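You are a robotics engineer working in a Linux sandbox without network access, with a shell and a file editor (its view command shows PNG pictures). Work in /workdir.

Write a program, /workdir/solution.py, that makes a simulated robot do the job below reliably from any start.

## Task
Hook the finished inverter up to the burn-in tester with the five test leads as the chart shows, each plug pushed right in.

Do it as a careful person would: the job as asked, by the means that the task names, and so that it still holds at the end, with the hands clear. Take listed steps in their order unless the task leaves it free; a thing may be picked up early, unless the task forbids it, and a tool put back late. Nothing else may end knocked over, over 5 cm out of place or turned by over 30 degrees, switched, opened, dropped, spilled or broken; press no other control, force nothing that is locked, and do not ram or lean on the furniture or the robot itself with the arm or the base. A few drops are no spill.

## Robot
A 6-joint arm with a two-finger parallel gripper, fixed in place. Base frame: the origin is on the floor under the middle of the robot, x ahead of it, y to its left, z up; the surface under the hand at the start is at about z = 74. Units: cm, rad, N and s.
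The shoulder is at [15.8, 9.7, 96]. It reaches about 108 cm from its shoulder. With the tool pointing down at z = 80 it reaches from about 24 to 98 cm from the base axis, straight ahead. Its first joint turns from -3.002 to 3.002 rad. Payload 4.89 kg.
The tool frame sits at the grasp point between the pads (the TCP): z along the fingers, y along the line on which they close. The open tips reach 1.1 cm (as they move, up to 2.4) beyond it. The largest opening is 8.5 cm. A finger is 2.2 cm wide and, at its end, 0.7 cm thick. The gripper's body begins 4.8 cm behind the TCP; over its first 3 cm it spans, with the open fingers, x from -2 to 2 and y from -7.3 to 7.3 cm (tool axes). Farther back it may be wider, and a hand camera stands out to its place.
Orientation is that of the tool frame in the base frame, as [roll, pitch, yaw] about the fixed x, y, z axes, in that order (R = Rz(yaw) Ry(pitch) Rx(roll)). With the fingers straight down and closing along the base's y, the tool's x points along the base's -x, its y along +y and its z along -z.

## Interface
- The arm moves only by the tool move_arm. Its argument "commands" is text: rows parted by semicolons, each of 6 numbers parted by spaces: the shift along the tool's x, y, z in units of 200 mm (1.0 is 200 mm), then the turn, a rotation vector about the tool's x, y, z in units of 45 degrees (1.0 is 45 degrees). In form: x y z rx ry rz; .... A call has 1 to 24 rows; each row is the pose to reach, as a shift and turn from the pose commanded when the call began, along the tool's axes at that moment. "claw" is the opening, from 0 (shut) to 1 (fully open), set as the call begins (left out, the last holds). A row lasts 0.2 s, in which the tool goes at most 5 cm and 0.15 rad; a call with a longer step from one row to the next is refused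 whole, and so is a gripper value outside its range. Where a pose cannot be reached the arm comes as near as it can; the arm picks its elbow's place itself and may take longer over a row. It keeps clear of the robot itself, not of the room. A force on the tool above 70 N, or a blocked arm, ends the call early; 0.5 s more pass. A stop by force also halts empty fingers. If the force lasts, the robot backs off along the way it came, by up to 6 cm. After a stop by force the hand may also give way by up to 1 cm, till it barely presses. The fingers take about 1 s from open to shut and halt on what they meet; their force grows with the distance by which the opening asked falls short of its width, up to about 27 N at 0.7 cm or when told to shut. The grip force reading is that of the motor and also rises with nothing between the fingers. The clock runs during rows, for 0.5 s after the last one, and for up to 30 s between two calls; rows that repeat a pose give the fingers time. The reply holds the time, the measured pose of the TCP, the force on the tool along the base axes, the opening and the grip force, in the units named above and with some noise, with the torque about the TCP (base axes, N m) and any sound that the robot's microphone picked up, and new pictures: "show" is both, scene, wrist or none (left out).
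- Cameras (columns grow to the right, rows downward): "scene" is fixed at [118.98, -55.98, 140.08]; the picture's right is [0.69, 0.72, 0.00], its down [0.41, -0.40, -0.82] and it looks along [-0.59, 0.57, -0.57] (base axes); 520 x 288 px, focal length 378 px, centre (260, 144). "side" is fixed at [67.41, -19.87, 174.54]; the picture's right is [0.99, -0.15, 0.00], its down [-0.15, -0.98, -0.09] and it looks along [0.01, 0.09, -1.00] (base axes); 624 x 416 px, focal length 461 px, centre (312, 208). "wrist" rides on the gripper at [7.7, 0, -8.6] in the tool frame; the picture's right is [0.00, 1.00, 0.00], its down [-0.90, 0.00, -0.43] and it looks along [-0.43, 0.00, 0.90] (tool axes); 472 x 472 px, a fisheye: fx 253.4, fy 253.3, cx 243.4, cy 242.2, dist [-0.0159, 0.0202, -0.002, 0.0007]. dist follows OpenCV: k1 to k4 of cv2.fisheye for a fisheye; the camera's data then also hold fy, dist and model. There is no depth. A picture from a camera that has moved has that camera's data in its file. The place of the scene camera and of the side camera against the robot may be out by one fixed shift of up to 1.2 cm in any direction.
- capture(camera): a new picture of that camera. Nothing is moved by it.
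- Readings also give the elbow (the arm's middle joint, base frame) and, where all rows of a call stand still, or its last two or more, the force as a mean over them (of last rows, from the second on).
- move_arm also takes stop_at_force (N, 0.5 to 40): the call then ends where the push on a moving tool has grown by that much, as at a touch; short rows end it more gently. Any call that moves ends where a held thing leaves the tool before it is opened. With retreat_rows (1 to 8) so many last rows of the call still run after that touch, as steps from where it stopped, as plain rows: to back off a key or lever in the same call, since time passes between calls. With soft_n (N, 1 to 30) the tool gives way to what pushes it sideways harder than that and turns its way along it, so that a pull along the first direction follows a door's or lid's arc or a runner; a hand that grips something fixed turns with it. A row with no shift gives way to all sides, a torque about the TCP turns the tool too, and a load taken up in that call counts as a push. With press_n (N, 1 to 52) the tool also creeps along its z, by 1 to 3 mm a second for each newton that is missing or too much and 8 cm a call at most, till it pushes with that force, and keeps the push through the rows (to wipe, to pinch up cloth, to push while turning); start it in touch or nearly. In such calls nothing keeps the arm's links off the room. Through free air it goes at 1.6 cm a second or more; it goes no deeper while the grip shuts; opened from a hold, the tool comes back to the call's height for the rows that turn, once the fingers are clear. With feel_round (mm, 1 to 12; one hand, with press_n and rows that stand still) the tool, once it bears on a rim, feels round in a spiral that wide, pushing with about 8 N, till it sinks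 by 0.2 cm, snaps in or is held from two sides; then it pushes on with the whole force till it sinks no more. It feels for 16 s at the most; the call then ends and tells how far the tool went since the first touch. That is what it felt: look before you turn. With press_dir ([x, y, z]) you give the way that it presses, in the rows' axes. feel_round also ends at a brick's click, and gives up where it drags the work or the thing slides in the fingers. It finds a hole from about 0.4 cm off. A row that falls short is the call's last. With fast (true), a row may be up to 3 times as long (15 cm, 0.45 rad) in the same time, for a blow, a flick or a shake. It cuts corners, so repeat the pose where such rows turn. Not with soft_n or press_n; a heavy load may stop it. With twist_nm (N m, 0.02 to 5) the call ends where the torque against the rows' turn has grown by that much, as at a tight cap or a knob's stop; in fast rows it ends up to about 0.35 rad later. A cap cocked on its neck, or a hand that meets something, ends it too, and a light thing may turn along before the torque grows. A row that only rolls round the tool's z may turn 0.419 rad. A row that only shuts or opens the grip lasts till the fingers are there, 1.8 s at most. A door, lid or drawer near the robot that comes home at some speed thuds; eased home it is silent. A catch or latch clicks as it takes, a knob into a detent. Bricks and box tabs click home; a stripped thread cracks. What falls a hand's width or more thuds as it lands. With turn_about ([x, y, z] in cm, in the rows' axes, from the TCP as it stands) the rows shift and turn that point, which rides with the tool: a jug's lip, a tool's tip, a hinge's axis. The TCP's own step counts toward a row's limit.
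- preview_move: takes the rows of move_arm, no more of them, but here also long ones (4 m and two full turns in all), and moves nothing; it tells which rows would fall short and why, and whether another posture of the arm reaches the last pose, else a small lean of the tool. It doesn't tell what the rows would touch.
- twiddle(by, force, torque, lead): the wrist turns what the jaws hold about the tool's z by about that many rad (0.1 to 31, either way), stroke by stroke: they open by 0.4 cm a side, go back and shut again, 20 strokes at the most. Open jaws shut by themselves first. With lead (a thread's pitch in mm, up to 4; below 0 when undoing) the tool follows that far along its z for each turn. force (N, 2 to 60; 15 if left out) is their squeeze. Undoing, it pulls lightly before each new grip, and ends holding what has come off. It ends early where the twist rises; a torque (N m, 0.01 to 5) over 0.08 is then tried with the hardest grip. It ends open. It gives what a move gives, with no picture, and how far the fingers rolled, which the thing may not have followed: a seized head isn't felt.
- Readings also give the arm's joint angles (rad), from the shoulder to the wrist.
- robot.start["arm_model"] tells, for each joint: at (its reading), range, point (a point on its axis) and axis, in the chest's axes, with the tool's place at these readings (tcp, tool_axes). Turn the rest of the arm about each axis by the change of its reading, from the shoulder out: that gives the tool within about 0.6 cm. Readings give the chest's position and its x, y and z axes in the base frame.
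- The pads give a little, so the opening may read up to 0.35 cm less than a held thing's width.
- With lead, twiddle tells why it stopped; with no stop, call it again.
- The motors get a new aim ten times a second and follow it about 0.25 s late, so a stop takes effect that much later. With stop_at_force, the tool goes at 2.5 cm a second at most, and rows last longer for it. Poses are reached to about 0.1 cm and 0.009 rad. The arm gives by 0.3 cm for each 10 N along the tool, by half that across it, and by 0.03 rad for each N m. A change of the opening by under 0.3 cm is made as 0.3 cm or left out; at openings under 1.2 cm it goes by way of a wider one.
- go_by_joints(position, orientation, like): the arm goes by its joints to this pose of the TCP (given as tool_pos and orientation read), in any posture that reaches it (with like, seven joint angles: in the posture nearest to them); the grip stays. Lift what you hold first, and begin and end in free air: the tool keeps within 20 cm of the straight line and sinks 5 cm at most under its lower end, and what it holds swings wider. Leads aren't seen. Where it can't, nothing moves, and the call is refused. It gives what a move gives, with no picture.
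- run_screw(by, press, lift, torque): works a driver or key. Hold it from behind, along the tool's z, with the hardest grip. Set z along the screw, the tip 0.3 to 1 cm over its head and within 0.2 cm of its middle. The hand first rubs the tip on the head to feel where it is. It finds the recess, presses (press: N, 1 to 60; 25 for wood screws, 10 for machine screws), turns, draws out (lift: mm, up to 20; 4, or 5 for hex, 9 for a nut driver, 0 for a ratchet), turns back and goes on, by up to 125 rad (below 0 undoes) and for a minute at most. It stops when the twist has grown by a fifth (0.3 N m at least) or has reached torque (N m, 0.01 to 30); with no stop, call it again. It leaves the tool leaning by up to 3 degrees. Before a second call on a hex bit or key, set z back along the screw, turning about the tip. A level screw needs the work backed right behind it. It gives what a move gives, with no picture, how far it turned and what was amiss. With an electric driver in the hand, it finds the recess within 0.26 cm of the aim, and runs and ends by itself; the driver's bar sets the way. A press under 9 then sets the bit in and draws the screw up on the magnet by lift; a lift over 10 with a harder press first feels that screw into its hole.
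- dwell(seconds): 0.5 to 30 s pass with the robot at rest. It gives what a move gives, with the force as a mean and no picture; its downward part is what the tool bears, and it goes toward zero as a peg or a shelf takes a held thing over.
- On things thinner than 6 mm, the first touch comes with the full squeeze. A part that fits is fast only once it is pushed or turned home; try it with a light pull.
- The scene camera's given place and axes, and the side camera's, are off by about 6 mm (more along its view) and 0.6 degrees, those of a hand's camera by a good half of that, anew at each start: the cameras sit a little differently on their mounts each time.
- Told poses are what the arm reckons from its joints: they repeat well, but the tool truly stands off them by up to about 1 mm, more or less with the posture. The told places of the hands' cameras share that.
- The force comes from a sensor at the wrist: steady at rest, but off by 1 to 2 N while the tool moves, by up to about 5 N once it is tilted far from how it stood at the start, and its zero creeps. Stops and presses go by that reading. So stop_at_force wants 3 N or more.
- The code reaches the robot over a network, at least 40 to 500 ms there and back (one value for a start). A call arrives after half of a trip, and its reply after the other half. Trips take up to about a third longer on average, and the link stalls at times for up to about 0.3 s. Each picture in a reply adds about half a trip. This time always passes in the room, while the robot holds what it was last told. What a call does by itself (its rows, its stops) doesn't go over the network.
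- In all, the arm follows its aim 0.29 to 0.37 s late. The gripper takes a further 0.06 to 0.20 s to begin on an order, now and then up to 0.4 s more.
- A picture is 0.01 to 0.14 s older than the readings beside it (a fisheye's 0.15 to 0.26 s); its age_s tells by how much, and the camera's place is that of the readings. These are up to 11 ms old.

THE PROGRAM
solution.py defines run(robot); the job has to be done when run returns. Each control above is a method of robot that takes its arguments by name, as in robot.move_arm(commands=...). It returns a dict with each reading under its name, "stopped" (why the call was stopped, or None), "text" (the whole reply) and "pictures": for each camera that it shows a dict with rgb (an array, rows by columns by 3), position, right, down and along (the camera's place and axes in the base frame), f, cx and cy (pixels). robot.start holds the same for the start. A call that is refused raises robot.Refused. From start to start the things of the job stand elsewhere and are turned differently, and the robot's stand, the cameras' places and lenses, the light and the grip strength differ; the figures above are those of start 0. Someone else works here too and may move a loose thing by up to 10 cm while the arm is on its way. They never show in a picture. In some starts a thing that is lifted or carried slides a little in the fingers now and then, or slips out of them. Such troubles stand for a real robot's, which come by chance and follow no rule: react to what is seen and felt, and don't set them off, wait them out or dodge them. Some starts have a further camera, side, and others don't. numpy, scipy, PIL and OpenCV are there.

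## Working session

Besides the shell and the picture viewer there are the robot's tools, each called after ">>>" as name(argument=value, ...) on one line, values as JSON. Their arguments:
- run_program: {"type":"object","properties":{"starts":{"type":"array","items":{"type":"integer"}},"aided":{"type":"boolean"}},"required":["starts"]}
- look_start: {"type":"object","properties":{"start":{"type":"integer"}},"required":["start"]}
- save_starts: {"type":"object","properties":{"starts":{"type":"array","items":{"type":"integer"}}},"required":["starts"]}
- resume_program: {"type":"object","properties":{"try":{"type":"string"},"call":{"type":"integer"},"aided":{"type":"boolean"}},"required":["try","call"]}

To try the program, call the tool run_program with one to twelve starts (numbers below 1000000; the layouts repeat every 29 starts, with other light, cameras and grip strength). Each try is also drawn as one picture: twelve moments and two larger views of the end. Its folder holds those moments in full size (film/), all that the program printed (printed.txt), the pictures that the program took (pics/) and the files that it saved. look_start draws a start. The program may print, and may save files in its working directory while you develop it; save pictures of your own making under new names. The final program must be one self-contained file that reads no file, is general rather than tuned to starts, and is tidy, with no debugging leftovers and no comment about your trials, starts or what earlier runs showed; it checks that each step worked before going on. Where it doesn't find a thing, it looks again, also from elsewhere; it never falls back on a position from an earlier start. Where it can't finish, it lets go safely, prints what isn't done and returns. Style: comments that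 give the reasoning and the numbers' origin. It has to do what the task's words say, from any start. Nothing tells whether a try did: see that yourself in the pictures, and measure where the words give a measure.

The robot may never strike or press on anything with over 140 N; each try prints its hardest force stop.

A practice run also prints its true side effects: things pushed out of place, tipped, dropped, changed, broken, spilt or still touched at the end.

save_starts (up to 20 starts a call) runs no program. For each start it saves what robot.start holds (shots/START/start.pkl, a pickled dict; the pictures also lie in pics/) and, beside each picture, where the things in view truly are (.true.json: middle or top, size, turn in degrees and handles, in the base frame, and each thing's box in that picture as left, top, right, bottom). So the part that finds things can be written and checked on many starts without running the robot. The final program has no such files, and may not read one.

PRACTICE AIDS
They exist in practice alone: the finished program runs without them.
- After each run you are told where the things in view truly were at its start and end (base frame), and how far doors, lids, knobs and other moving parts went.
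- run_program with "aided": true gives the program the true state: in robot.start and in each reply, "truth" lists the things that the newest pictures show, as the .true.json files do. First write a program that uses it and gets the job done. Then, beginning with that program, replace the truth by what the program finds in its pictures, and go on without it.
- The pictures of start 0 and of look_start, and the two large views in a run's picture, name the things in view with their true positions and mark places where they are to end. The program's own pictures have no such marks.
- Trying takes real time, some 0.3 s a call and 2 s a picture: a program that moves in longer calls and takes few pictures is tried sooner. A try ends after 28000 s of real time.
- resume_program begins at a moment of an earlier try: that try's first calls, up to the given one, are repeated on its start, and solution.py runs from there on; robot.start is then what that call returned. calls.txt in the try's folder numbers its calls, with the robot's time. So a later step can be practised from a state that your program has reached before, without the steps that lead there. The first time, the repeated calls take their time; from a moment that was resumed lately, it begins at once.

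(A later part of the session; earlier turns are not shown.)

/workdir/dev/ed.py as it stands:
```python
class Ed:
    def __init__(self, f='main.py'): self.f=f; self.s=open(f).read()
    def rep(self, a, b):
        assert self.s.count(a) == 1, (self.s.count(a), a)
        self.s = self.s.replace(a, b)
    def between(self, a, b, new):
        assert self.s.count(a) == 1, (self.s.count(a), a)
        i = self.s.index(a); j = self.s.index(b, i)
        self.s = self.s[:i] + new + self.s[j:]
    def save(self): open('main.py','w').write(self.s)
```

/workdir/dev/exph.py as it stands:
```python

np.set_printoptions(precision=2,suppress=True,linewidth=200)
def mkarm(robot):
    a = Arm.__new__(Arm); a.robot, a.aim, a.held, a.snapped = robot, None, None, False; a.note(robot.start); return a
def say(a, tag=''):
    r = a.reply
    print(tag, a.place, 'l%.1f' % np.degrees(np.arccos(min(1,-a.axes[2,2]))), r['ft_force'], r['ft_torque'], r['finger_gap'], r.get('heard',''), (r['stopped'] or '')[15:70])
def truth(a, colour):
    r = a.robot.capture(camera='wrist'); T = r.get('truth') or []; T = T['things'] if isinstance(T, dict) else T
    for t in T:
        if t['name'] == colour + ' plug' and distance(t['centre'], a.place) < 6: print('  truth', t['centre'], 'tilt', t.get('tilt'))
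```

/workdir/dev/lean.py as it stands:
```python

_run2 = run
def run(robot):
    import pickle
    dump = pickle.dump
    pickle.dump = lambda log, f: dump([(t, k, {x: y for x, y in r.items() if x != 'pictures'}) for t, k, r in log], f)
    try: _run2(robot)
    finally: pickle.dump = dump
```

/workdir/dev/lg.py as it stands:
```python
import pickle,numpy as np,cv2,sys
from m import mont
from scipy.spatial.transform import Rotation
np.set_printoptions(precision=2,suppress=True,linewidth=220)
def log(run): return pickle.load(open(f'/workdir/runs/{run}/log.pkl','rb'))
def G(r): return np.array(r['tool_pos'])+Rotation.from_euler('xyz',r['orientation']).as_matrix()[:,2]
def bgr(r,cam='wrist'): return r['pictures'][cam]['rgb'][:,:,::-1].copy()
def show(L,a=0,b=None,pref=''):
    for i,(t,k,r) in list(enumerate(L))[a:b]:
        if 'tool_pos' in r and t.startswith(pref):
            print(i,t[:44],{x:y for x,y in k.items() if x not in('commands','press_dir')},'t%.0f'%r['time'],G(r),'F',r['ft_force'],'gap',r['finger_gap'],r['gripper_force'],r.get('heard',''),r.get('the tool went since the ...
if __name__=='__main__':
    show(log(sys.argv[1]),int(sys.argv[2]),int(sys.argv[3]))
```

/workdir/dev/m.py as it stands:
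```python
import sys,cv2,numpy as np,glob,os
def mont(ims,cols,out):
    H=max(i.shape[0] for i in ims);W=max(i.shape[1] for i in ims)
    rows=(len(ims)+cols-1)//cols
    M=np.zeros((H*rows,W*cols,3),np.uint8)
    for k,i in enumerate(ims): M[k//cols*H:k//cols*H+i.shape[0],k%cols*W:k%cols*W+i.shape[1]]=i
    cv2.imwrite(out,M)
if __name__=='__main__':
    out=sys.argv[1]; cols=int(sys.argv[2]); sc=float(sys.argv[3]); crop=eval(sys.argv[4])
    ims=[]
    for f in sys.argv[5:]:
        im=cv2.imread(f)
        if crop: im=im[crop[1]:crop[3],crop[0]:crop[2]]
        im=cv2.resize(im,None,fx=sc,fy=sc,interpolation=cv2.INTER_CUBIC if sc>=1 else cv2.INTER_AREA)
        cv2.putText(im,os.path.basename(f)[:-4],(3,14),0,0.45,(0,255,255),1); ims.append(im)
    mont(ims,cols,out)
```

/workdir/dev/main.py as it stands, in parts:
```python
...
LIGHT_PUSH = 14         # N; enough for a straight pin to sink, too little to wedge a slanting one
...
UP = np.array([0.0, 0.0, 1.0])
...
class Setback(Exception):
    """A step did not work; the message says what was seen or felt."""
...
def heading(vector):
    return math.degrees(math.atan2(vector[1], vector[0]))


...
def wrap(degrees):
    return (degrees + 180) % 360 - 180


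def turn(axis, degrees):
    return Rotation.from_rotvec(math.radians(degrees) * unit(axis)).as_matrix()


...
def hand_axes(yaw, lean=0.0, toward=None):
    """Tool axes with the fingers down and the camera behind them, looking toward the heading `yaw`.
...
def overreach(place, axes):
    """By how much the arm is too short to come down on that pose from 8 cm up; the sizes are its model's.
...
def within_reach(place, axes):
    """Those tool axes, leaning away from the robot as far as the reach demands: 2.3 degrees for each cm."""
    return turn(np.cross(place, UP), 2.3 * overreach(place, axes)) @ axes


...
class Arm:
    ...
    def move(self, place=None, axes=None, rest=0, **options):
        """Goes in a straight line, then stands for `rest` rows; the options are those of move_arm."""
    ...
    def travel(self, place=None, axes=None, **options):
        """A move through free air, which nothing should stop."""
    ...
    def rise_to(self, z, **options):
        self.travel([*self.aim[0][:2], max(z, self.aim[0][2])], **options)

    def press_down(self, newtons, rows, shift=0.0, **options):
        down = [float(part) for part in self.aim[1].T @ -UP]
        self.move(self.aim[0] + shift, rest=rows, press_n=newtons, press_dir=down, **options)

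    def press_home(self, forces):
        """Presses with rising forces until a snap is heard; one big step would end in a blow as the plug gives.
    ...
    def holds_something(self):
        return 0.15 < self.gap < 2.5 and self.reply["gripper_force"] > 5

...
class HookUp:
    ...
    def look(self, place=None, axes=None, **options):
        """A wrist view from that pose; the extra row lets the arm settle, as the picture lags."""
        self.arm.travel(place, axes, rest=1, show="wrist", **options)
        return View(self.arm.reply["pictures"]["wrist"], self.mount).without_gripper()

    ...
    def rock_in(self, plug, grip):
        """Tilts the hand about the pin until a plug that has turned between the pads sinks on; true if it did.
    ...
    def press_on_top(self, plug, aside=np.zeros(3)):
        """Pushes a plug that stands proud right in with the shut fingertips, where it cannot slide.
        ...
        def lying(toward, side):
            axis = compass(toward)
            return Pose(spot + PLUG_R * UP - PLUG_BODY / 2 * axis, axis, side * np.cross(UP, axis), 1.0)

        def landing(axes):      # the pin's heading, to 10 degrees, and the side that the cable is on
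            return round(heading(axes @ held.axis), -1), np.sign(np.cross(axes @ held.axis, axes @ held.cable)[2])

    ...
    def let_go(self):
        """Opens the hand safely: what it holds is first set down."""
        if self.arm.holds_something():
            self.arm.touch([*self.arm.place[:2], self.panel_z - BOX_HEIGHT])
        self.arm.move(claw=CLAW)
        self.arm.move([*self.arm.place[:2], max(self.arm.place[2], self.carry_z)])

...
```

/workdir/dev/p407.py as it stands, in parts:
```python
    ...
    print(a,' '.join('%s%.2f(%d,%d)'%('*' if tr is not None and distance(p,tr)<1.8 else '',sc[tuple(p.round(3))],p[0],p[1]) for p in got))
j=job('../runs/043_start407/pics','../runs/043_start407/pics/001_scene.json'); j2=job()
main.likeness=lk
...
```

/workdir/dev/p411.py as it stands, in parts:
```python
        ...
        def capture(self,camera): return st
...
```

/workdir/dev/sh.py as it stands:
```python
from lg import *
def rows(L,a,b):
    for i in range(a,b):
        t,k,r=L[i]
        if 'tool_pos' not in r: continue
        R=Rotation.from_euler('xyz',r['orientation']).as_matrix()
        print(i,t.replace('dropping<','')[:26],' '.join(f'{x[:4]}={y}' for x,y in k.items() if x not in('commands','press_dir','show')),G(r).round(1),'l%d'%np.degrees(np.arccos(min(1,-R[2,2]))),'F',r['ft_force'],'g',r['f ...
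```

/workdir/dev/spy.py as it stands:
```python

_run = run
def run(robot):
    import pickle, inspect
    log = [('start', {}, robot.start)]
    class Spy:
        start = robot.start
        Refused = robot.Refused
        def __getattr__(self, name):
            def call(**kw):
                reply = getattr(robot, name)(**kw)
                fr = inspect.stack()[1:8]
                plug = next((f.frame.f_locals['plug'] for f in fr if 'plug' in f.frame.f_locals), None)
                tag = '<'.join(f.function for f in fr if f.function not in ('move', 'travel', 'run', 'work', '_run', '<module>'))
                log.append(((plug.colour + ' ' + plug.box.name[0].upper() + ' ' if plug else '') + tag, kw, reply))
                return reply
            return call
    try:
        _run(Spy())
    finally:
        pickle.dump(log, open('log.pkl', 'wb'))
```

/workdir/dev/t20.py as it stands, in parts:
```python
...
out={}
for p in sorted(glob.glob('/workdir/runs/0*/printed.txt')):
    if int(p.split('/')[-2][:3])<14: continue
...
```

```bash
cd /workdir/dev; python - <<'EOF'
from ed import Ed
e=Ed()
e.rep('''                self.press_down(newtons, 9, soft_n=1)
''','''                self.press_down(newtons, 9, soft_n=1)
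        if self.snapped:        # the snap comes up to 0.2 cm before the plug bottoms
            self.press_down(LIGHT_PUSH, 9)
''')
e.save()
EOF
for r in 007 019 032 036 037 044; do for f in ../runs/${r}_*/printed.txt; do grep -m1 -H "^The " $f | sed 's#../runs/##;s#/printed.txt##;s#lead.s plug for the ##' | cut -c1-110; done; done; cat watch.py; for s in 425 426 431; do echo $s; awk '{printf "%s:%.1f ", $1, $2-p; p=$2}' ../runs/044_start$s/calls.txt | cut -d' ' -f100-150; ls ../runs/044_start$s/pics/*wrist.json | sed 's#.*/##;s#_wrist.json##' | tr '\n' ' '; done
```

```text
007_start101:The green inverter: it is not in its rack.
007_start105:The red inverter: it is not in its rack.
007_start107:The green inverter: it is not in its rack.
019_start303:The black inverter: it does not sit in its socket.
019_start308:The brown inverter: it does not sit in its socket.
032_start211:The brown tester: the pin did not find the hole.
032_start214:The red tester: the arm was stopped on its way: stopped in row 4: the held thing left the tool; t
032_start308:The red tester: it does not sit in its socket.
036_start318:The green inverter: it has slid in the fingers.
036_start319:The black tester: it has slid in the fingers.
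036_start321:The brown tester: the pin did not find the hole.
037_start401:The brown tester: it has slid in the fingers.
037_start403:The blue tester: it has slid in the fingers.
037_start406:The brown tester: the arm was stopped on its way: stopped in row 3: the held thing left the tool;
037_start407:The blue tester: the pin did not find the hole.
037_start410:The brown tester: the pin did not find the hole.
037_start411:The black tester: it does not sit in its socket.
044_start425:The black inverter: the pin jams in the hole.
044_start431:The black inverter: the pin jams in the hole.

_plain = run
def run(robot):
    search, note = HookUp.search, Arm.note
    seen = []
    def noting(self, reply):
        T = reply.get('truth') or []
        seen.extend(T['things'] if isinstance(T, dict) else T); note(self, reply)
    def searching(self, plug):
        seen.clear(); p = search(self, plug)
        print(' found', (p.middle - self.centre + [71, 5.2, 79.2]).round(1), 'tilt %d pin %d sc %.2f' % (np.degrees(np.arccos(-p.axis[2])), heading(p.axis), p.score), end=' ')
        c = p.top + 2.5 * p.axis
        t = min((t for t in seen if t['name'] == plug.colour + ' plug'), key=lambda t: distance(t['centre'], c), default=None)
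        print('err %s z %.1f tilt %s' % ((c - t['centre']).round(2), t['centre'][2], t.get('tilt')) if t else '')
        return p
    HookUp.search, Arm.note = searching, noting
    try: _plain(robot)
    finally: HookUp.search, Arm.note = search, note
425
100:2.9 101:1.5 102:2.7 103:1.1 104:1.7 105:1.1 106:1.5 107:2.1 108:3.3 109:4.6 110:1.6 111:1.4 112:1.1 113:2.9 114:1.5 115:2.6 116:1.1 117:1.7 118:1.1 119:1.7 120:2.9 121:3.3 122:4.9 123:1.5 124:1.3 125:2.1 126:2.5 127:1.5 128:1.3 129:2.1 130:2.5 131:1.5 132:1.5 133:2.1 134:2.5 135:1.6 136:1.6 137:2.0 138:2.5 139:1.5 140:1.9 141:2.2 142:2.5 143:2.5 144:1.8 145:3.2 146:1.5 147:1.3 148:1.1 149:2.4 150:1.9
000 003 005 006 007 009 010 012 013 016 019 028 039 048 058 067 078 086 095 103 112 120 129 137 144 152 185 186 187 188 189 190 193 194 195 196 203 214 222 229 237 245 246 247 248 249 250 426
100:1.0 101:1.7 102:1.1 103:1.4 104:2.1 105:2.9 106:1.0 107:1.6 108:1.1 109:1.8 110:2.4 111:1.5 112:1.2 113:2.0 114:2.4 115:1.5 116:1.2 117:2.0 118:2.5 119:1.5 120:1.4 121:2.0 122:2.5 123:2.8 124:1.9 125:1.3 126:1.0 127:2.9 128:1.3 129:2.6 130:1.1 131:1.6 132:1.1 133:1.6 134:2.8 135:3.3 136:8.3 137:1.5 138:1.2 139:1.1 140:3.0 141:1.4 142:2.6 143:1.0 144:1.7 145:1.0 146:1.7 147:2.0 148:3.3 149:4.8 150:2.8
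000 003 005 006 007 009 010 012 013 016 019 027 037 046 056 065 073 082 092 100 109 117 124 132 158 166 173 181 189 196 204 205 207 208 209 210 431
100:2.5 101:1.0 102:1.6 103:1.0 104:1.4 105:2.0 106:3.2 107:4.3 108:2.8 109:2.2 110:1.2 111:1.0 112:2.8 113:1.3 114:2.5 115:1.0 116:1.6 117:1.0 118:1.4 119:2.8 120:3.2 121:8.3 122:1.3 123:1.2 124:1.8 125:2.4 126:1.4 127:1.2 128:1.7 129:2.4 130:1.4 131:1.4 132:1.7 133:2.4 134:1.4 135:1.6 136:1.7 137:2.4 138:1.4 139:1.8 140:1.7 141:2.4 142:2.6 143:1.6 144:3.1 145:1.4 146:1.2 147:1.0 148:2.2 149:1.8 150:1.7
000 003 005 006 007 009 010 012 013 016 019 027 037 046 055 064 074 082 092 100 109 117 126 134 142 150 182 184 185 186 187 188 191 192 193 194 201 236 237 238 239 240 241 244 245 246 247 249 250 251 252 265 266 267 268 269 271 273 274 275 276 283 295 302 310 317 326 327 328 329 330 331 
```

```bash
cd /workdir/dev; cat > exp.py <<'EOF'
def run(robot):
    a = mkarm(robot); say(a,'start'); print('yaw',heading(-a.axes[:,0]), a.reply['gripper_force'])
    r = robot.capture(camera='wrist'); T = r.get('truth') or []; T = T['things'] if isinstance(T, dict) else T
    for t in T:
        if t['name']=='black plug': print(t)
EOF
cat main.py exph.py exp.py > ../solution.py; P=../runs/044_start; python m.py ../view/a.png 3 1.0 "None" ${P}425/pics/144_wrist.png ${P}425/pics/152_wrist.png ${P}426/pics/132_wrist.png ${P}431/pics/142_wrist.png ${P}431/pics/150_wrist.png ${P}430/pics/$(ls ${P}430/pics | grep wrist.png | sed -n 24p)
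```

```text
(no output)
```

>>> resume_program(try="044_start425", call=120, aided=true)

```text
start 425: the program ran to its end; ended at 265 s after 1 calls; force stops 0; side effects: bt black inverter plug is still touched; picture: runs/047_start425/film.png
truly, at the start (base frame, cm): red test lead middle [74.0, -9.7, 75.1]; red plug middle [53.5, -9.8, 76.9], turned 0.0 degrees; red plug middle [94.5, -9.8, 76.9], turned 180.0 degrees; black test lead middle [74.0, -6.9, 75.0]; black plug middle [50.9, -7.1, 76.9], turned 0.0 degrees; black plug middle [97.1, -7.1, 76.9], turned 180.0 degrees; brown test lead middle [74.0, -4.3, 75.1]; brown plug middle [53.5, -4.4, 76.9], turned 0.0 degrees; brown plug middle [94.5, -4.4, 76.9], turned 180.0 degrees; blue test lead middle [74.0, -1.5, 75.0]; blue plug middle [50.9, -1.7, 76.9], turned 0.0 degrees; blue plug middle [97.1, -1.7, 76.9], turned -180.0 degrees; green test lead middle [74.0, 1.1, 75.1]; green plug middle [53.5, 1.0, 76.9], turned 0.0 degrees; green plug middle [94.5, 1.0, 76.9], turned 180.0 degrees
truly, at the end (base frame, cm): red test lead middle [74.0, -9.7, 75.1]; red plug middle [53.5, -9.8, 76.9], turned 0.0 degrees; red plug middle [94.5, -9.8, 76.9], turned 180.0 degrees; black test lead middle [72.2, 3.7, 79.3]; black plug middle [57.1, 8.7, 86.2], turned -52.0 degrees; black plug middle [84.8, 14.8, 79.9], turned -146.0 degrees; brown test lead middle [75.9, 0.9, 77.0]; brown plug middle [61.3, 8.6, 79.9], turned -70.0 degrees; brown plug middle [90.2, 8.6, 79.9], turned -107.0 degrees; blue test lead middle [72.5, -1.9, 77.1]; blue plug middle [65.5, 8.6, 79.9], turned -72.0 degrees; blue plug middle [84.8, 8.6, 79.9], turned -110.0 degrees; green test lead middle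 [74.3, 0.0, 76.4]; green plug middle [69.7, 8.6, 79.9], turned -72.0 degrees; green plug middle [79.5, 8.6, 79.9], turned -109.0 degrees; finished inverter middle [60.5, 11.6, 76.6], turned 0.0 degrees
start [57.21  8.54 87.8 ] l0.0 [-0.8, -0.8, -0.3] [0.11, -0.14, 0.01] 1.29  
yaw -69.93480755536886 42.4
{'name': 'black plug', 'centre': [57.1, 8.7, 86.2], 'size': [1.3, 1.2, 5.0], 'yaw': -52.0, 'tilt': 5, 'foot_top_z': [83.7, 88.8]}
{'name': 'black plug', 'centre': [84.8, 14.8, 79.9], 'size': [1.3, 1.2, 5.0], 'yaw': -146.0, 'tilt': 0, 'foot_top_z': [77.4, 82.4]}
```

```bash
cd /workdir/dev; cp main_v8.py ../solution.py
```

```text
(no output)
```

View /workdir/view/a.png

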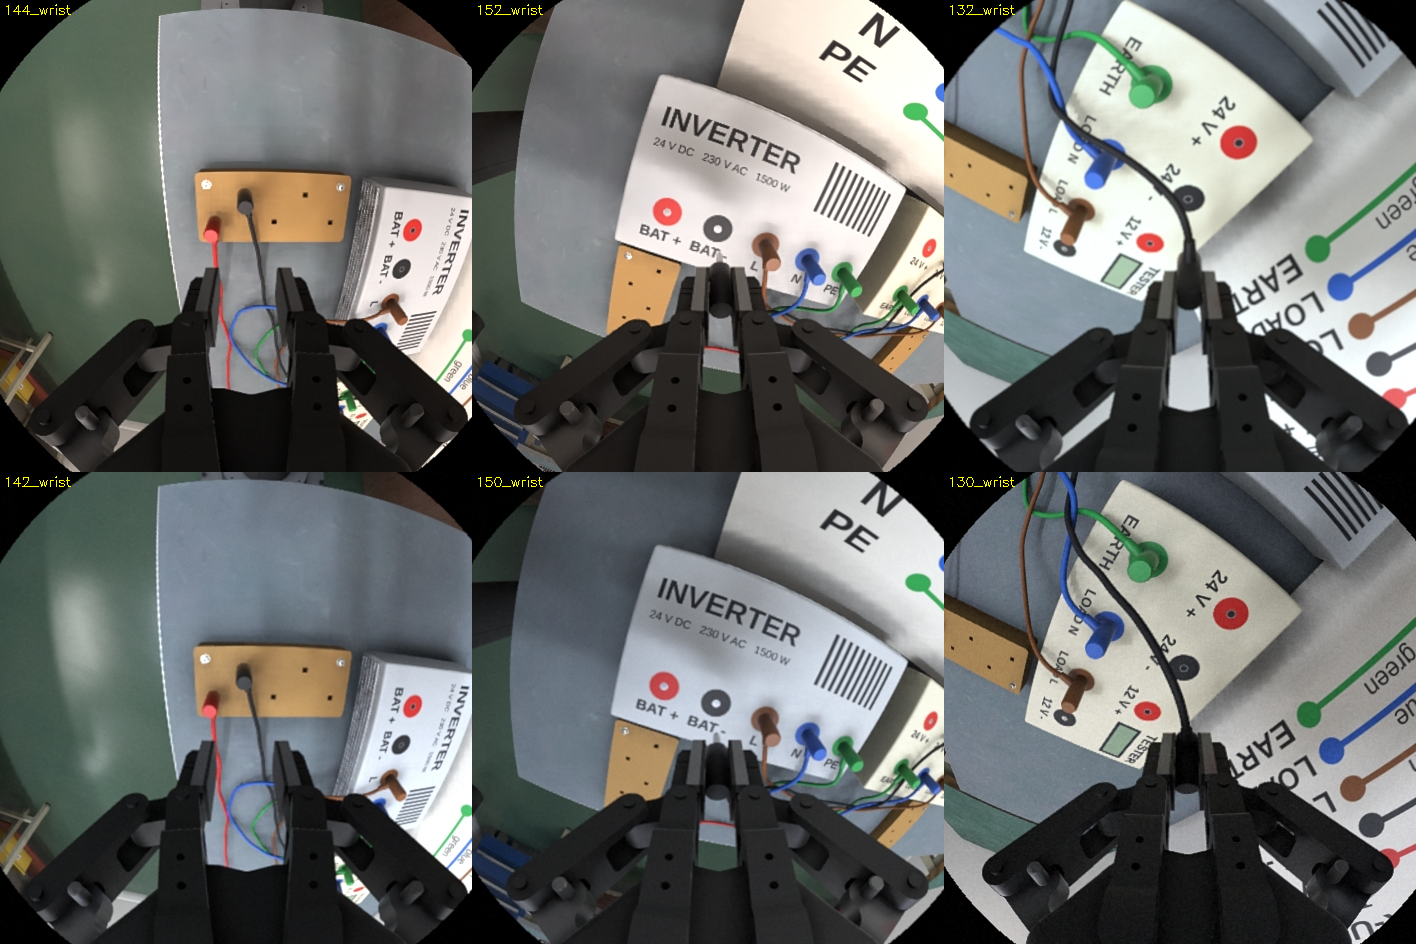

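```bash
cd /workdir/dev; cat > exp.py <<'EOF'
def run(robot):
    a = mkarm(robot); say(a,'start'); print(a.reply.get('the tool went since the first touch')); truth(a,'black')
    for n in (14,22,30,40):
        a.press_down(n, 9, soft_n=1); say(a,'press %d'%n); truth(a,'black')
        if a.snapped: break
EOF
cat main.py exph.py exp.py > ../solution.py
```

```text
(no output)
```

>>> resume_program(try="044_start425", call=122, aided=true)

```text
start 425: the program ran to its end; ended at 286 s after 9 calls; force stops 0; side effects: bt inverter is still touched; bt black inverter plug is still touched; picture: runs/048_start425/film.png
truly, at the start (base frame, cm): red test lead middle [74.0, -9.7, 75.1]; red plug middle [53.5, -9.8, 76.9], turned 0.0 degrees; red plug middle [94.5, -9.8, 76.9], turned 180.0 degrees; black test lead middle [74.0, -6.9, 75.0]; black plug middle [50.9, -7.1, 76.9], turned 0.0 degrees; black plug middle [97.1, -7.1, 76.9], turned 180.0 degrees; brown test lead middle [74.0, -4.3, 75.1]; brown plug middle [53.5, -4.4, 76.9], turned 0.0 degrees; brown plug middle [94.5, -4.4, 76.9], turned 180.0 degrees; blue test lead middle [74.0, -1.5, 75.0]; blue plug middle [50.9, -1.7, 76.9], turned 0.0 degrees; blue plug middle [97.1, -1.7, 76.9], turned -180.0 degrees; green test lead middle [74.0, 1.1, 75.1]; green plug middle [53.5, 1.0, 76.9], turned 0.0 degrees; green plug middle [94.5, 1.0, 76.9], turned 180.0 degrees
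truly, at the end (base frame, cm): red test lead middle [74.0, -9.7, 75.1]; red plug middle [53.5, -9.8, 76.9], turned 0.0 degrees; red plug middle [94.5, -9.8, 76.9], turned 180.0 degrees; black test lead middle [72.5, 2.7, 77.6]; black plug middle [57.1, 8.6, 79.9], turned -65.0 degrees; black plug middle [84.8, 14.8, 79.9], turned -146.0 degrees; brown test lead middle [75.8, 1.0, 76.9]; brown plug middle [61.3, 8.6, 79.9], turned -70.0 degrees; brown plug middle [90.2, 8.6, 79.9], turned -107.0 degrees; blue test lead middle [72.7, -1.9, 77.0]; blue plug middle [65.5, 8.6, 79.9], turned -72.0 degrees; blue plug middle [84.8, 8.6, 79.9], turned -110.0 degrees; green test lead middle [74.3, 0.0, 76.4]; green plug middle [69.7, 8.6, 79.9], turned -73.0 degrees; green plug middle [79.5, 8.6, 79.9], turned -109.0 degrees; finished inverter middle [60.5, 11.6, 76.6], turned 0.0 degrees
start [57.29  8.34 82.62] l0.8 [-0.2, 0.2, -0.1] [-0.01, -0.07, -0.01] 1.29  10: it sank and bears again, or is held from two sides;
[0.1, -0.18, -0.66]
  truth [57.2, 8.4, 81.0] tilt 5
press 14 [57.3   8.34 82.61] l1.1 [-0.2, 1.3, 13.8] [0.05, -0.12, -0.02] 1.29  
  truth [57.2, 8.5, 81.0] tilt 5
press 22 [57.3   8.37 82.57] l1.3 [0.4, -0.4, 19.9] [-0.02, -0.08, 0.0] 1.29  
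  truth [57.2, 8.5, 81.0] tilt 5
press 30 [57.21  8.44 81.69] l1.2 [0.0, 0.2, 21.9] [-0.06, -0.15, 0.03] 1.29  
  truth [57.1, 8.6, 80.3] tilt 2
press 40 [57.19  8.44 80.67] l1.4 [-0.5, 1.3, 37.2] [0.1, -0.11, 0.04] 1.29 snap 
  truth [57.1, 8.6, 79.9] tilt 0
```

>>> resume_program(try="044_start431", call=121, aided=true)

```text
start 431: the program ran to its end; ended at 265 s after 7 calls; force stops 0; side effects: bt black inverter plug is still touched; picture: runs/049_start431/film.png
truly, at the start (base frame, cm): red test lead middle [79.0, -9.7, 75.1]; red plug middle [58.5, -9.8, 76.9], turned 0.0 degrees; red plug middle [99.5, -9.8, 76.9], turned 180.0 degrees; black test lead middle [79.0, -6.9, 75.0]; black plug middle [55.9, -7.1, 76.9], turned 0.0 degrees; black plug middle [102.1, -7.1, 76.9], turned 180.0 degrees; brown test lead middle [79.0, -4.3, 75.1]; brown plug middle [58.5, -4.4, 76.9], turned 0.0 degrees; brown plug middle [99.5, -4.4, 76.9], turned 180.0 degrees; blue test lead middle [79.0, -1.5, 75.0]; blue plug middle [55.9, -1.7, 76.9], turned 0.0 degrees; blue plug middle [102.1, -1.7, 76.9], turned -180.0 degrees; green test lead middle [79.0, 1.1, 75.1]; green plug middle [58.5, 1.0, 76.9], turned 0.0 degrees; green plug middle [99.5, 1.0, 76.9], turned 180.0 degrees; finished inverter middle [65.5, 11.6, 76.6], turned 0.0 degrees
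truly, at the end (base frame, cm): red test lead middle [79.0, -9.7, 75.1]; red plug middle [58.5, -9.8, 76.9], turned 0.0 degrees; red plug middle [99.5, -9.8, 76.9], turned 180.0 degrees; black test lead middle [77.9, 2.8, 77.6]; black plug middle [62.1, 8.6, 79.9], turned -55.0 degrees; black plug middle [89.8, 14.8, 79.9], turned -145.0 degrees; brown test lead middle [80.8, 0.9, 77.0]; brown plug middle [66.3, 8.6, 79.9], turned -69.0 degrees; brown plug middle [95.2, 8.6, 79.9], turned -106.0 degrees; blue test lead middle [78.0, -2.0, 76.9]; blue plug middle [70.5, 8.6, 79.9], turned -72.0 degrees; blue plug middle [89.8, 8.6, 79.9], turned -110.0 degrees; green test lead middle [79.3, -0.1, 76.4]; green plug middle [74.7, 8.6, 79.9], turned -73.0 degrees; green plug middle [84.5, 8.6, 79.9], turned -109.0 degrees; finished inverter middle [65.5, 11.6, 76.6], turned 0.0 degrees
start [62.07  8.71 82.04] l0.7 [1.1, 1.4, -0.1] [-0.11, -0.02, 0.01] 1.28  10: it sank and bears again, or is held from two sides;
[-0.04, 0.05, -0.27]
  truth [62.1, 8.5, 80.8] tilt 2
press 14 [62.07  8.73 81.93] l1.0 [1.0, 1.6, 13.4] [-0.17, 0.1, -0.01] 1.28  
  truth [62.1, 8.5, 80.7] tilt 2
press 22 [62.03  8.76 81.55] l1.1 [0.0, -0.1, 23.1] [-0.11, 0.04, -0.02] 1.28  
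  truth [62.1, 8.6, 80.3] tilt 1
press 30 [62.04  8.8  81.12] l1.5 [0.3, -1.4, 27.7] [-0.24, 0.09, -0.01] 1.28 snap 
  truth [62.1, 8.6, 79.9] tilt 0
```

```bash
cd /workdir/dev; cp main_v8.py ../solution.py
```

```text
(no output)
```

```bash
cd /workdir/dev; cat > t24.py <<'EOF'
from sh import *
import glob,os,sys,collections
from main import heading,wrap
D=collections.defaultdict(list)
for p in sorted(sum((glob.glob('/workdir/runs/%s*/log.pkl'%a) for a in sys.argv[1:]),[])):
    L=log(os.path.basename(os.path.dirname(p))); seen=set()
    for i,(t,k,r) in enumerate(L):
        key=t[:3]+t.split(' ')[1] if ' ' in t else None
        if 'look<hover' in t and key not in seen and 'hover' not in L[i+1][0]:
            seen.add(key)
            R=Rotation.from_euler('xyz',r['orientation']).as_matrix()
            T=r.get('truth') or []
            c=[x for x in T if x['name']==t.split()[0]+' plug' and np.linalg.norm(np.array(x['centre'])-G(r))<5]
            if not c: continue
            c=c[0]; dy=wrap(2*(c['yaw']-heading(-R[:,0])))/2; off=(np.array(c['centre'])-G(r))@R
            D[key].append((c['tilt'],dy,off[0],83-G(L[i+2][2])[2]))
for k,v in D.items():
    v=np.array(v); print(k,len(v),'tilt',' '.join('%d'%x for x in v[:,0]),'| twist %.0f'%np.median(v[:,1]),'offx %.2f'%np.median(v[:,2]),'| depth',' '.join('%.1f'%x for x in v[:,3]))
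EOF
python t24.py 032 036 038
```

```text
greI 4 tilt 0 0 0 4 | twist 0 offx -0.07 | depth 1.4 1.3 1.7 0.8
greT 4 tilt 0 0 1 0 | twist -1 offx 0.49 | depth 1.1 1.3 1.2 1.4
bluI 4 tilt 0 0 0 0 | twist 0 offx 0.00 | depth 1.2 1.7 1.7 1.5
bluT 4 tilt 8 1 1 0 | twist 5 offx 0.59 | depth -0.2 1.3 1.5 1.2
broI 4 tilt 0 0 0 1 | twist 0 offx 0.02 | depth 1.2 1.1 1.2 1.5
broT 4 tilt 0 0 0 1 | twist 1 offx 0.45 | depth 1.1 1.5 1.9 1.6
blaT 4 tilt 0 0 0 1 | twist -2 offx 0.44 | depth 1.4 1.9 1.2 1.0
blaI 4 tilt 0 3 3 0 | twist 11 offx -0.07 | depth 1.1 1.3 1.0 1.2
redT 4 tilt 1 0 1 1 | twist -0 offx 0.36 | depth 1.2 1.8 1.2 1.4
redI 4 tilt 1 0 0 1 | twist -2 offx 0.05 | depth 1.6 1.4 1.6 1.1
```

```bash
cd /workdir/dev; python - <<'EOF'
import cv2
a=cv2.imread('../runs/047_start425/film.png'); print(a.shape)
h=a.shape[0]
b=cv2.imread('../runs/044_start430/film.png')
cv2.imwrite('../view/a.png',cv2.vconcat([a[int(h*0.58):],b[int(h*0.58):]]))
EOF
```

```text
(1000, 1280, 3)
```

View /workdir/view/a.png

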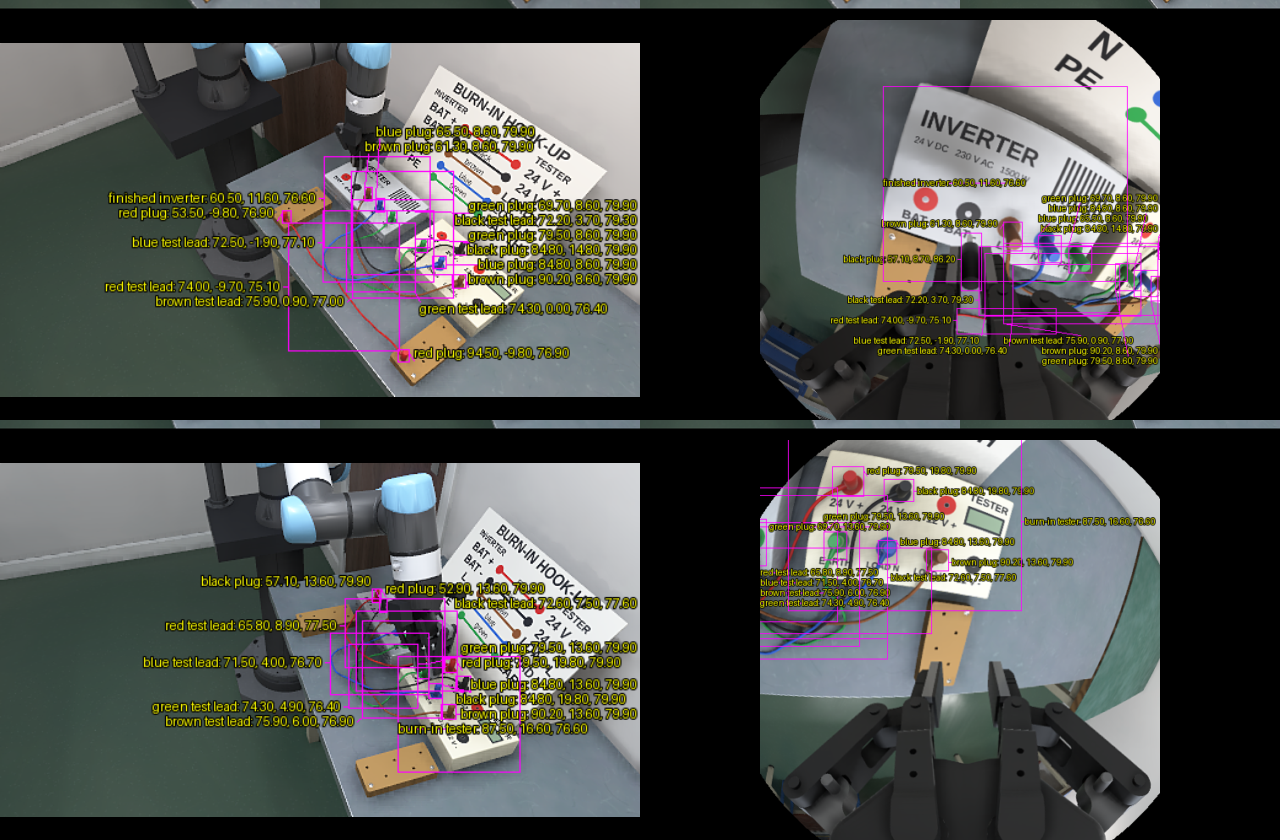

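```bash
cd /workdir/dev; python - <<'EOF'
from sh import *
from main import heading
for run in ('038_start319','038_start321','038_start400','038_start411'):
    L=log(run); print(run)
    for i,(t,k,r) in enumerate(L):
        if t.startswith('black I') and 'tool_pos' in r and ('draw_out' in t or 'hover' in t or 'look' in t):
            R=Rotation.from_euler('xyz',r['orientation']).as_matrix()
            c=[x for x in (r.get('truth') or []) if x['name']=='black plug' and np.linalg.norm(np.array(x['centre'])-G(r))<12]
            print(i,t[8:28],G(r).round(1),'yaw %d'%heading(-R[:,0]),r['ft_force'],r['finger_gap'],[(x['centre'],x['yaw'],x['tilt']) for x in c])
EOF
```

```text
038_start319
156 look<sight_in_rack<c [ 48.1 -12.   87.6] yaw 0 [0.4, -0.2, -0.6] 3.04 [([45.9, -12.1, 76.9], 10.0, 0)]
157 draw_out<connect<con [ 46.  -12.1  82.6] yaw 0 [0.5, -0.5, 0.0] 3.04 [([45.9, -12.1, 76.9], 10.0, 0)]
158 lower_to<draw_out<co [ 46.  -12.1  78.3] yaw 0 [0.3, -0.8, -0.4] 3.04 [([45.9, -12.1, 76.9], 10.0, 0)]
159 lower_to<draw_out<co [ 46.  -12.1  78.3] yaw 0 [0.2, -0.6, -0.4] 3.04 [([45.9, -12.1, 76.9], 10.0, 0)]
160 shut_on<draw_out<con [ 46.1 -12.2  78.4] yaw 0 [0.5, -0.5, -0.6] 1.27 [([45.9, -12.1, 76.9], 10.0, 0)]
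161 draw_out<connect<con [ 46.1 -12.1  80.7] yaw 0 [0.2, -0.6, -1.1] 1.27 [([45.9, -12.1, 79.3], 10.0, 0)]
162 draw_out<connect<con [50.9 -4.  87.6] yaw 0 [0.0, -1.0, -1.2] 1.27 [([50.8, -3.9, 86.2], 10.0, 0)]
163 look<hover<push_in<c [52.2  3.5 87.7] yaw -69 [0.0, -1.2, -0.7] 1.27 [([52.1, 3.7, 86.2], -60.0, 0)]
038_start321
112 look<sight_in_rack<c [58.  -2.1 87.6] yaw 0 [-0.8, -0.3, -0.2] 3.0 [([56.0, -2.1, 76.9], 13.0, 4)]
113 draw_out<connect<con [56.  -2.1 82.5] yaw 0 [-1.0, -0.5, 0.1] 3.0 [([56.0, -2.1, 76.9], 13.0, 4)]
114 lower_to<draw_out<co [56.  -2.1 78.2] yaw 0 [-1.1, -0.6, 0.0] 3.0 [([56.0, -2.1, 76.9], 13.0, 4)]
115 lower_to<draw_out<co [56.  -2.1 78.3] yaw 0 [-1.4, -0.5, 0.0] 3.0 [([56.0, -2.1, 76.9], 13.0, 4)]
116 shut_on<draw_out<con [56.  -2.1 78.3] yaw 0 [-1.5, -0.8, 0.1] 1.29 [([56.0, -2.1, 76.9], 13.0, 3)]
117 draw_out<connect<con [56.  -2.1 80.7] yaw 0 [-0.4, -0.4, -0.8] 1.29 [([56.0, -2.1, 79.3], 13.0, 3)]
118 draw_out<connect<con [61.   6.2 87.6] yaw 0 [-1.1, -0.9, -0.6] 1.29 [([61.0, 6.2, 86.2], 13.0, 3)]
119 look<hover<push_in<c [62.1 13.6 87.6] yaw -69 [-0.7, -0.9, -0.4] 1.29 [([62.1, 13.6, 86.2], -57.0, 3)]
038_start400
110 look<sight_in_rack<c [ 57.8 -12.1  87.5] yaw 0 [0.9, -0.2, -0.4] 2.93 [([56.0, -12.1, 76.9], 14.0, 4)]
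111 draw_out<connect<con [ 55.9 -12.1  82.5] yaw 0 [0.3, -0.4, -0.1] 2.93 [([56.0, -12.1, 76.9], 14.0, 4)]
112 lower_to<draw_out<co [ 55.9 -12.1  78.2] yaw 0 [0.8, -0.4, 0.2] 2.93 [([56.0, -12.1, 76.9], 14.0, 4)]
113 lower_to<draw_out<co [ 55.9 -12.2  78.3] yaw 0 [0.7, -0.3, 0.0] 2.93 [([56.0, -12.1, 76.9], 14.0, 4)]
114 shut_on<draw_out<con [ 55.9 -12.1  78.3] yaw 0 [0.7, 0.4, -0.1] 1.28 [([56.0, -12.2, 76.9], 14.0, 3)]
115 draw_out<connect<con [ 55.9 -12.2  80.7] yaw 0 [1.0, -0.5, -0.9] 1.28 [([55.9, -12.2, 79.3], 14.0, 3)]
116 draw_out<connect<con [60.9 -3.7 87.6] yaw 0 [0.8, -0.5, -0.9] 1.28 [([61.0, -3.7, 86.3], 14.0, 3)]
117 look<hover<push_in<c [62.   3.5 87.5] yaw -69 [0.5, -1.0, -0.3] 1.28 [([62.1, 3.4, 86.2], -56.0, 3)]
038_start411
138 look<sight_in_rack<c [53.2 -6.9 87.6] yaw 0 [-0.1, 0.4, 1.2] 2.91 [([50.9, -7.1, 76.9], -12.0, 0)]
139 draw_out<connect<con [51.1 -7.1 82.5] yaw 0 [0.2, -0.1, 0.3] 2.91 [([50.9, -7.1, 76.9], -12.0, 0)]
140 lower_to<draw_out<co [50.8 -6.9 78.3] yaw 0 [0.0, -0.1, 1.4] 2.91 [([50.9, -7.1, 76.9], -12.0, 0)]
141 lower_to<draw_out<co [50.8 -6.9 78.3] yaw 0 [0.0, 0.0, 0.8] 2.91 [([50.9, -7.1, 76.9], -12.0, 0)]
142 shut_on<draw_out<con [50.8 -7.  78.3] yaw 0 [-0.9, -2.9, 1.6] 1.27 [([50.9, -7.1, 76.9], -13.0, 0)]
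143 draw_out<connect<con [50.8 -6.8 80.8] yaw 0 [-0.2, 0.1, -0.7] 1.27 [([50.9, -6.9, 79.4], -13.0, 0)]
144 draw_out<connect<con [56.   1.5 87.6] yaw 0 [-1.0, -0.5, 0.1] 1.27 [([56.1, 1.4, 86.2], -13.0, 0)]
145 look<hover<push_in<c [57.2  8.9 87.6] yaw -70 [-0.7, -0.4, 0.6] 1.27 [([57.2, 8.6, 86.1], -83.0, 0)]
```

```bash
cd /workdir/dev; python - <<'EOF'
from sh import *
L=log('043_start407'); last={}
for i,(t,k,r) in enumerate(L):
    for x in (r.get('truth') or []):
        if x['name'] in('finished inverter','burn-in tester'):
            c=np.array(x['centre'])
            if x['name'] in last and np.linalg.norm(c-last[x['name']])>0.3: print(i,t[:50],x['name'],c,x['yaw'])
            last[x['name']]=c
    if r.get('ft_force') and np.linalg.norm(r['ft_force'][:2])>8 or 'force' in str(r.get('stopped')) and 'touch' not in t: rows(L,i,i+1)
EOF
```

```text
258 black T pick_up<connect<co  [ 75.9 -15.9  87.1] l0 F [-8.8, 6.8, -5.6] g 0.33 35.7  
259 black T rise_to<lay_aside<  [ 75.9 -15.9  87.4] l0 F [-9.1, 8.0, -8.0] g 0.35 35.6  
260 black T lay_aside<connect_  [66.4 -6.8 87.4] l0 F [9.9, 4.8, -5.3] g 0.35 35.9  
261 black T dropping<lay_aside<connect_lead finished inverter [50.4  2.9 76.6] -10.0
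261 black T lay_aside<connect_  [57.7  1.2 87.2] l2 F [-0.9, 0.4, 0.5] g 0.33 35.8  11: the force on the tool
263 black T let_go<connect_lea claw=0.35 [57.7  1.4 81. ] l3 F [-4.5, 7.5, 2.1] g 2.84 0.1  
284 dropping<look<look_at<views_round<scan burn-in tester [73.3  0.4 76.6] -10.0
326 black T dropping<rock_in<push_in<connect<connectin burn-in tester [73.4  0.6 76.9] -10.0
326 black T rock_in<push_in<co  [71.1  3.7 83.7] l60 F [3.6, -11.0, -37.4] g 1.28 35.9  
327 black T dropping<rock_in<push_in<connect<connectin burn-in tester [73.5  0.9 76.6] -11.0
```

```bash
cd /workdir/dev; python - <<'EOF'
from ed import Ed
e=Ed()
e.rep('''MOST_LEAN = 66 ''','''MOST_PULL = 10          # N on a stray lead, which may be caught; the boxes stay put under 14 N
MOST_LEAN = 66 ''')
e.rep('''                self.travel(middle, within_reach(middle, hand_axes(heading(-axes[:, 0]) - (then - now) / 2)))
''','''                halfway = hand_axes(heading(-axes[:, 0]) - (then - now) / 2)
                self.travel(middle, within_reach(middle, halfway), **options)
''')
e.rep('''        for _ in range(4):
            expected = plug.socket
            view = self.look(np.r_[expected[:2], self.clear_z] - grip.tip, grip.axes)
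''','''        guard = {"stop_at_force": MOST_PULL} if plug.tries > 1 else {}
        for _ in range(4):
            expected = plug.socket
            view = self.look(np.r_[expected[:2], self.clear_z] - grip.tip, grip.axes, **guard)
''')
e.rep('''        if depth < 1.0 and not self.rock_in(plug, grip):
            raise Setback("the pin jams in the hole")
        self.arm.press_home(forces)
''','''        stands = depth > 0.9 or self.rock_in(plug, grip, min(1.1 - depth, 0.45))
        self.arm.press_home(forces)     # this also rights a plug that still slants a little
        if not (stands or self.arm.snapped):
            raise Setback("the pin jams in the hole")
''')
e.between('''    def rock_in(self, plug, grip):''','''    def press_on_top(''','''    def rock_in(self, plug, grip, needed):
        """Tilts the hand about the pin until a plug that has turned between the pads sinks on by `needed`.

        A pin enters 0.5 cm at any slant, but under a light push it sinks to 1.3 cm only within 4 degrees.
        Gives whether it did; if not, the hand ends at the tilt where the pin got deepest.
        """
        pin = plug.socket - 0.5 * UP
        lever = self.arm.axes.T @ (pin - self.arm.place)
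        tried = [(0.0, grip.axes)]

        def sinks_at(axes):
            caught = pin - axes @ lever
            self.arm.travel(self.arm.place + 2.5 * UP, rest=2)
            self.arm.travel(caught + 2.0 * UP, axes, rest=1)
            touch = self.arm.touch(caught - 1.0 * UP)
            self.arm.press_down(LIGHT_PUSH, 7)
            gain = caught[2] - self.arm.place[2]
            tried.append((gain, axes))
            return self.arm.snapped or gain > needed or touch - self.arm.place[2] > 0.45

        # The likeliest tilt is the one it has if it turned about the grip point; [::-2] is the tool's z and x.
        likely = heading((grip.axes.T @ grip.tip)[::-2]) - heading(lever[::-2])
        tilted = [grip.axes @ turn([0, 1, 0], tilt) for tilt in likely + np.array([0, -7, 7, -14, 14])
                  if self.arm.held.lean - tilt >= -MOST_LEAN - 7]
        return (self.arm.snapped
                or any(sinks_at(axes) for axes in tilted if overreach(pin - axes @ lever, axes) <= 1)
                or sinks_at(max(tried, key=itemgetter(0))[1]))

''')
e.rep('''            self.arm.travel(above)
            if self.arm.holds_something():
''','''            self.arm.move(above, stop_at_force=MOST_PULL)
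            if self.arm.stopped:
                self.let_go()
                raise Setback("what the fingers took was held fast or slipped away")
            if self.arm.holds_something():
''')
e.rep('''        self.arm.rise_to(self.carry_z)
        self.arm.travel([*(lying(*landing(axes)).tip - axes @ held.tip)[:2], self.carry_z], axes)
''','''        self.arm.rise_to(self.carry_z)
        over_spot = [*(lying(*landing(axes)).tip - axes @ held.tip)[:2], self.carry_z]
        self.arm.travel(over_spot, axes, stop_at_force=MOST_PULL)
''')
e.save()
EOF
cat ed.py; grep -n "def press_on_top" main.py; awk 'length>120{print FILENAME": "FNR}' main.py; python -c "import main"; sed -i 's/^NDROPS, NSLIDES, EXTRA = .*/NDROPS, NSLIDES, EXTRA = 5, 3, 9/' force.py; cat main.py force.py spy.py lean.py > ../solution.py
```

```text
class Ed:
    def __init__(self, f='main.py'): self.f=f; self.s=open(f).read()
    def rep(self, a, b):
        assert self.s.count(a) == 1, (self.s.count(a), a)
        self.s = self.s.replace(a, b)
    def between(self, a, b, new):
        assert self.s.count(a) == 1, (self.s.count(a), a)
        i = self.s.index(a); j = self.s.index(b, i)
        self.s = self.s[:i] + new + self.s[j:]
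    def save(self): open('main.py','w').write(self.s)
1027:    def press_on_top(self, plug, aside=np.zeros(3)):
```

```bash
cd /workdir/dev; python - <<'EOF'
from sh import *
import glob,os
for p in sorted(glob.glob('/workdir/runs/*/log.pkl')):
    run=os.path.basename(os.path.dirname(p))
    try: L=log(run)
    except Exception as e: continue
    v=[(r['ft_force'][2],L[i+1][2]['ft_force'][2]) for i,(t,k,r) in enumerate(L[:-1]) if 'shut_on' in t and 'pick_up' in t]
    if v: print(run,v)
EOF
```

```text
Traceback (most recent call last):
  File "<stdin>", line 7, in <module>
ValueError: not enough values to unpack (expected 3, got 2)
```

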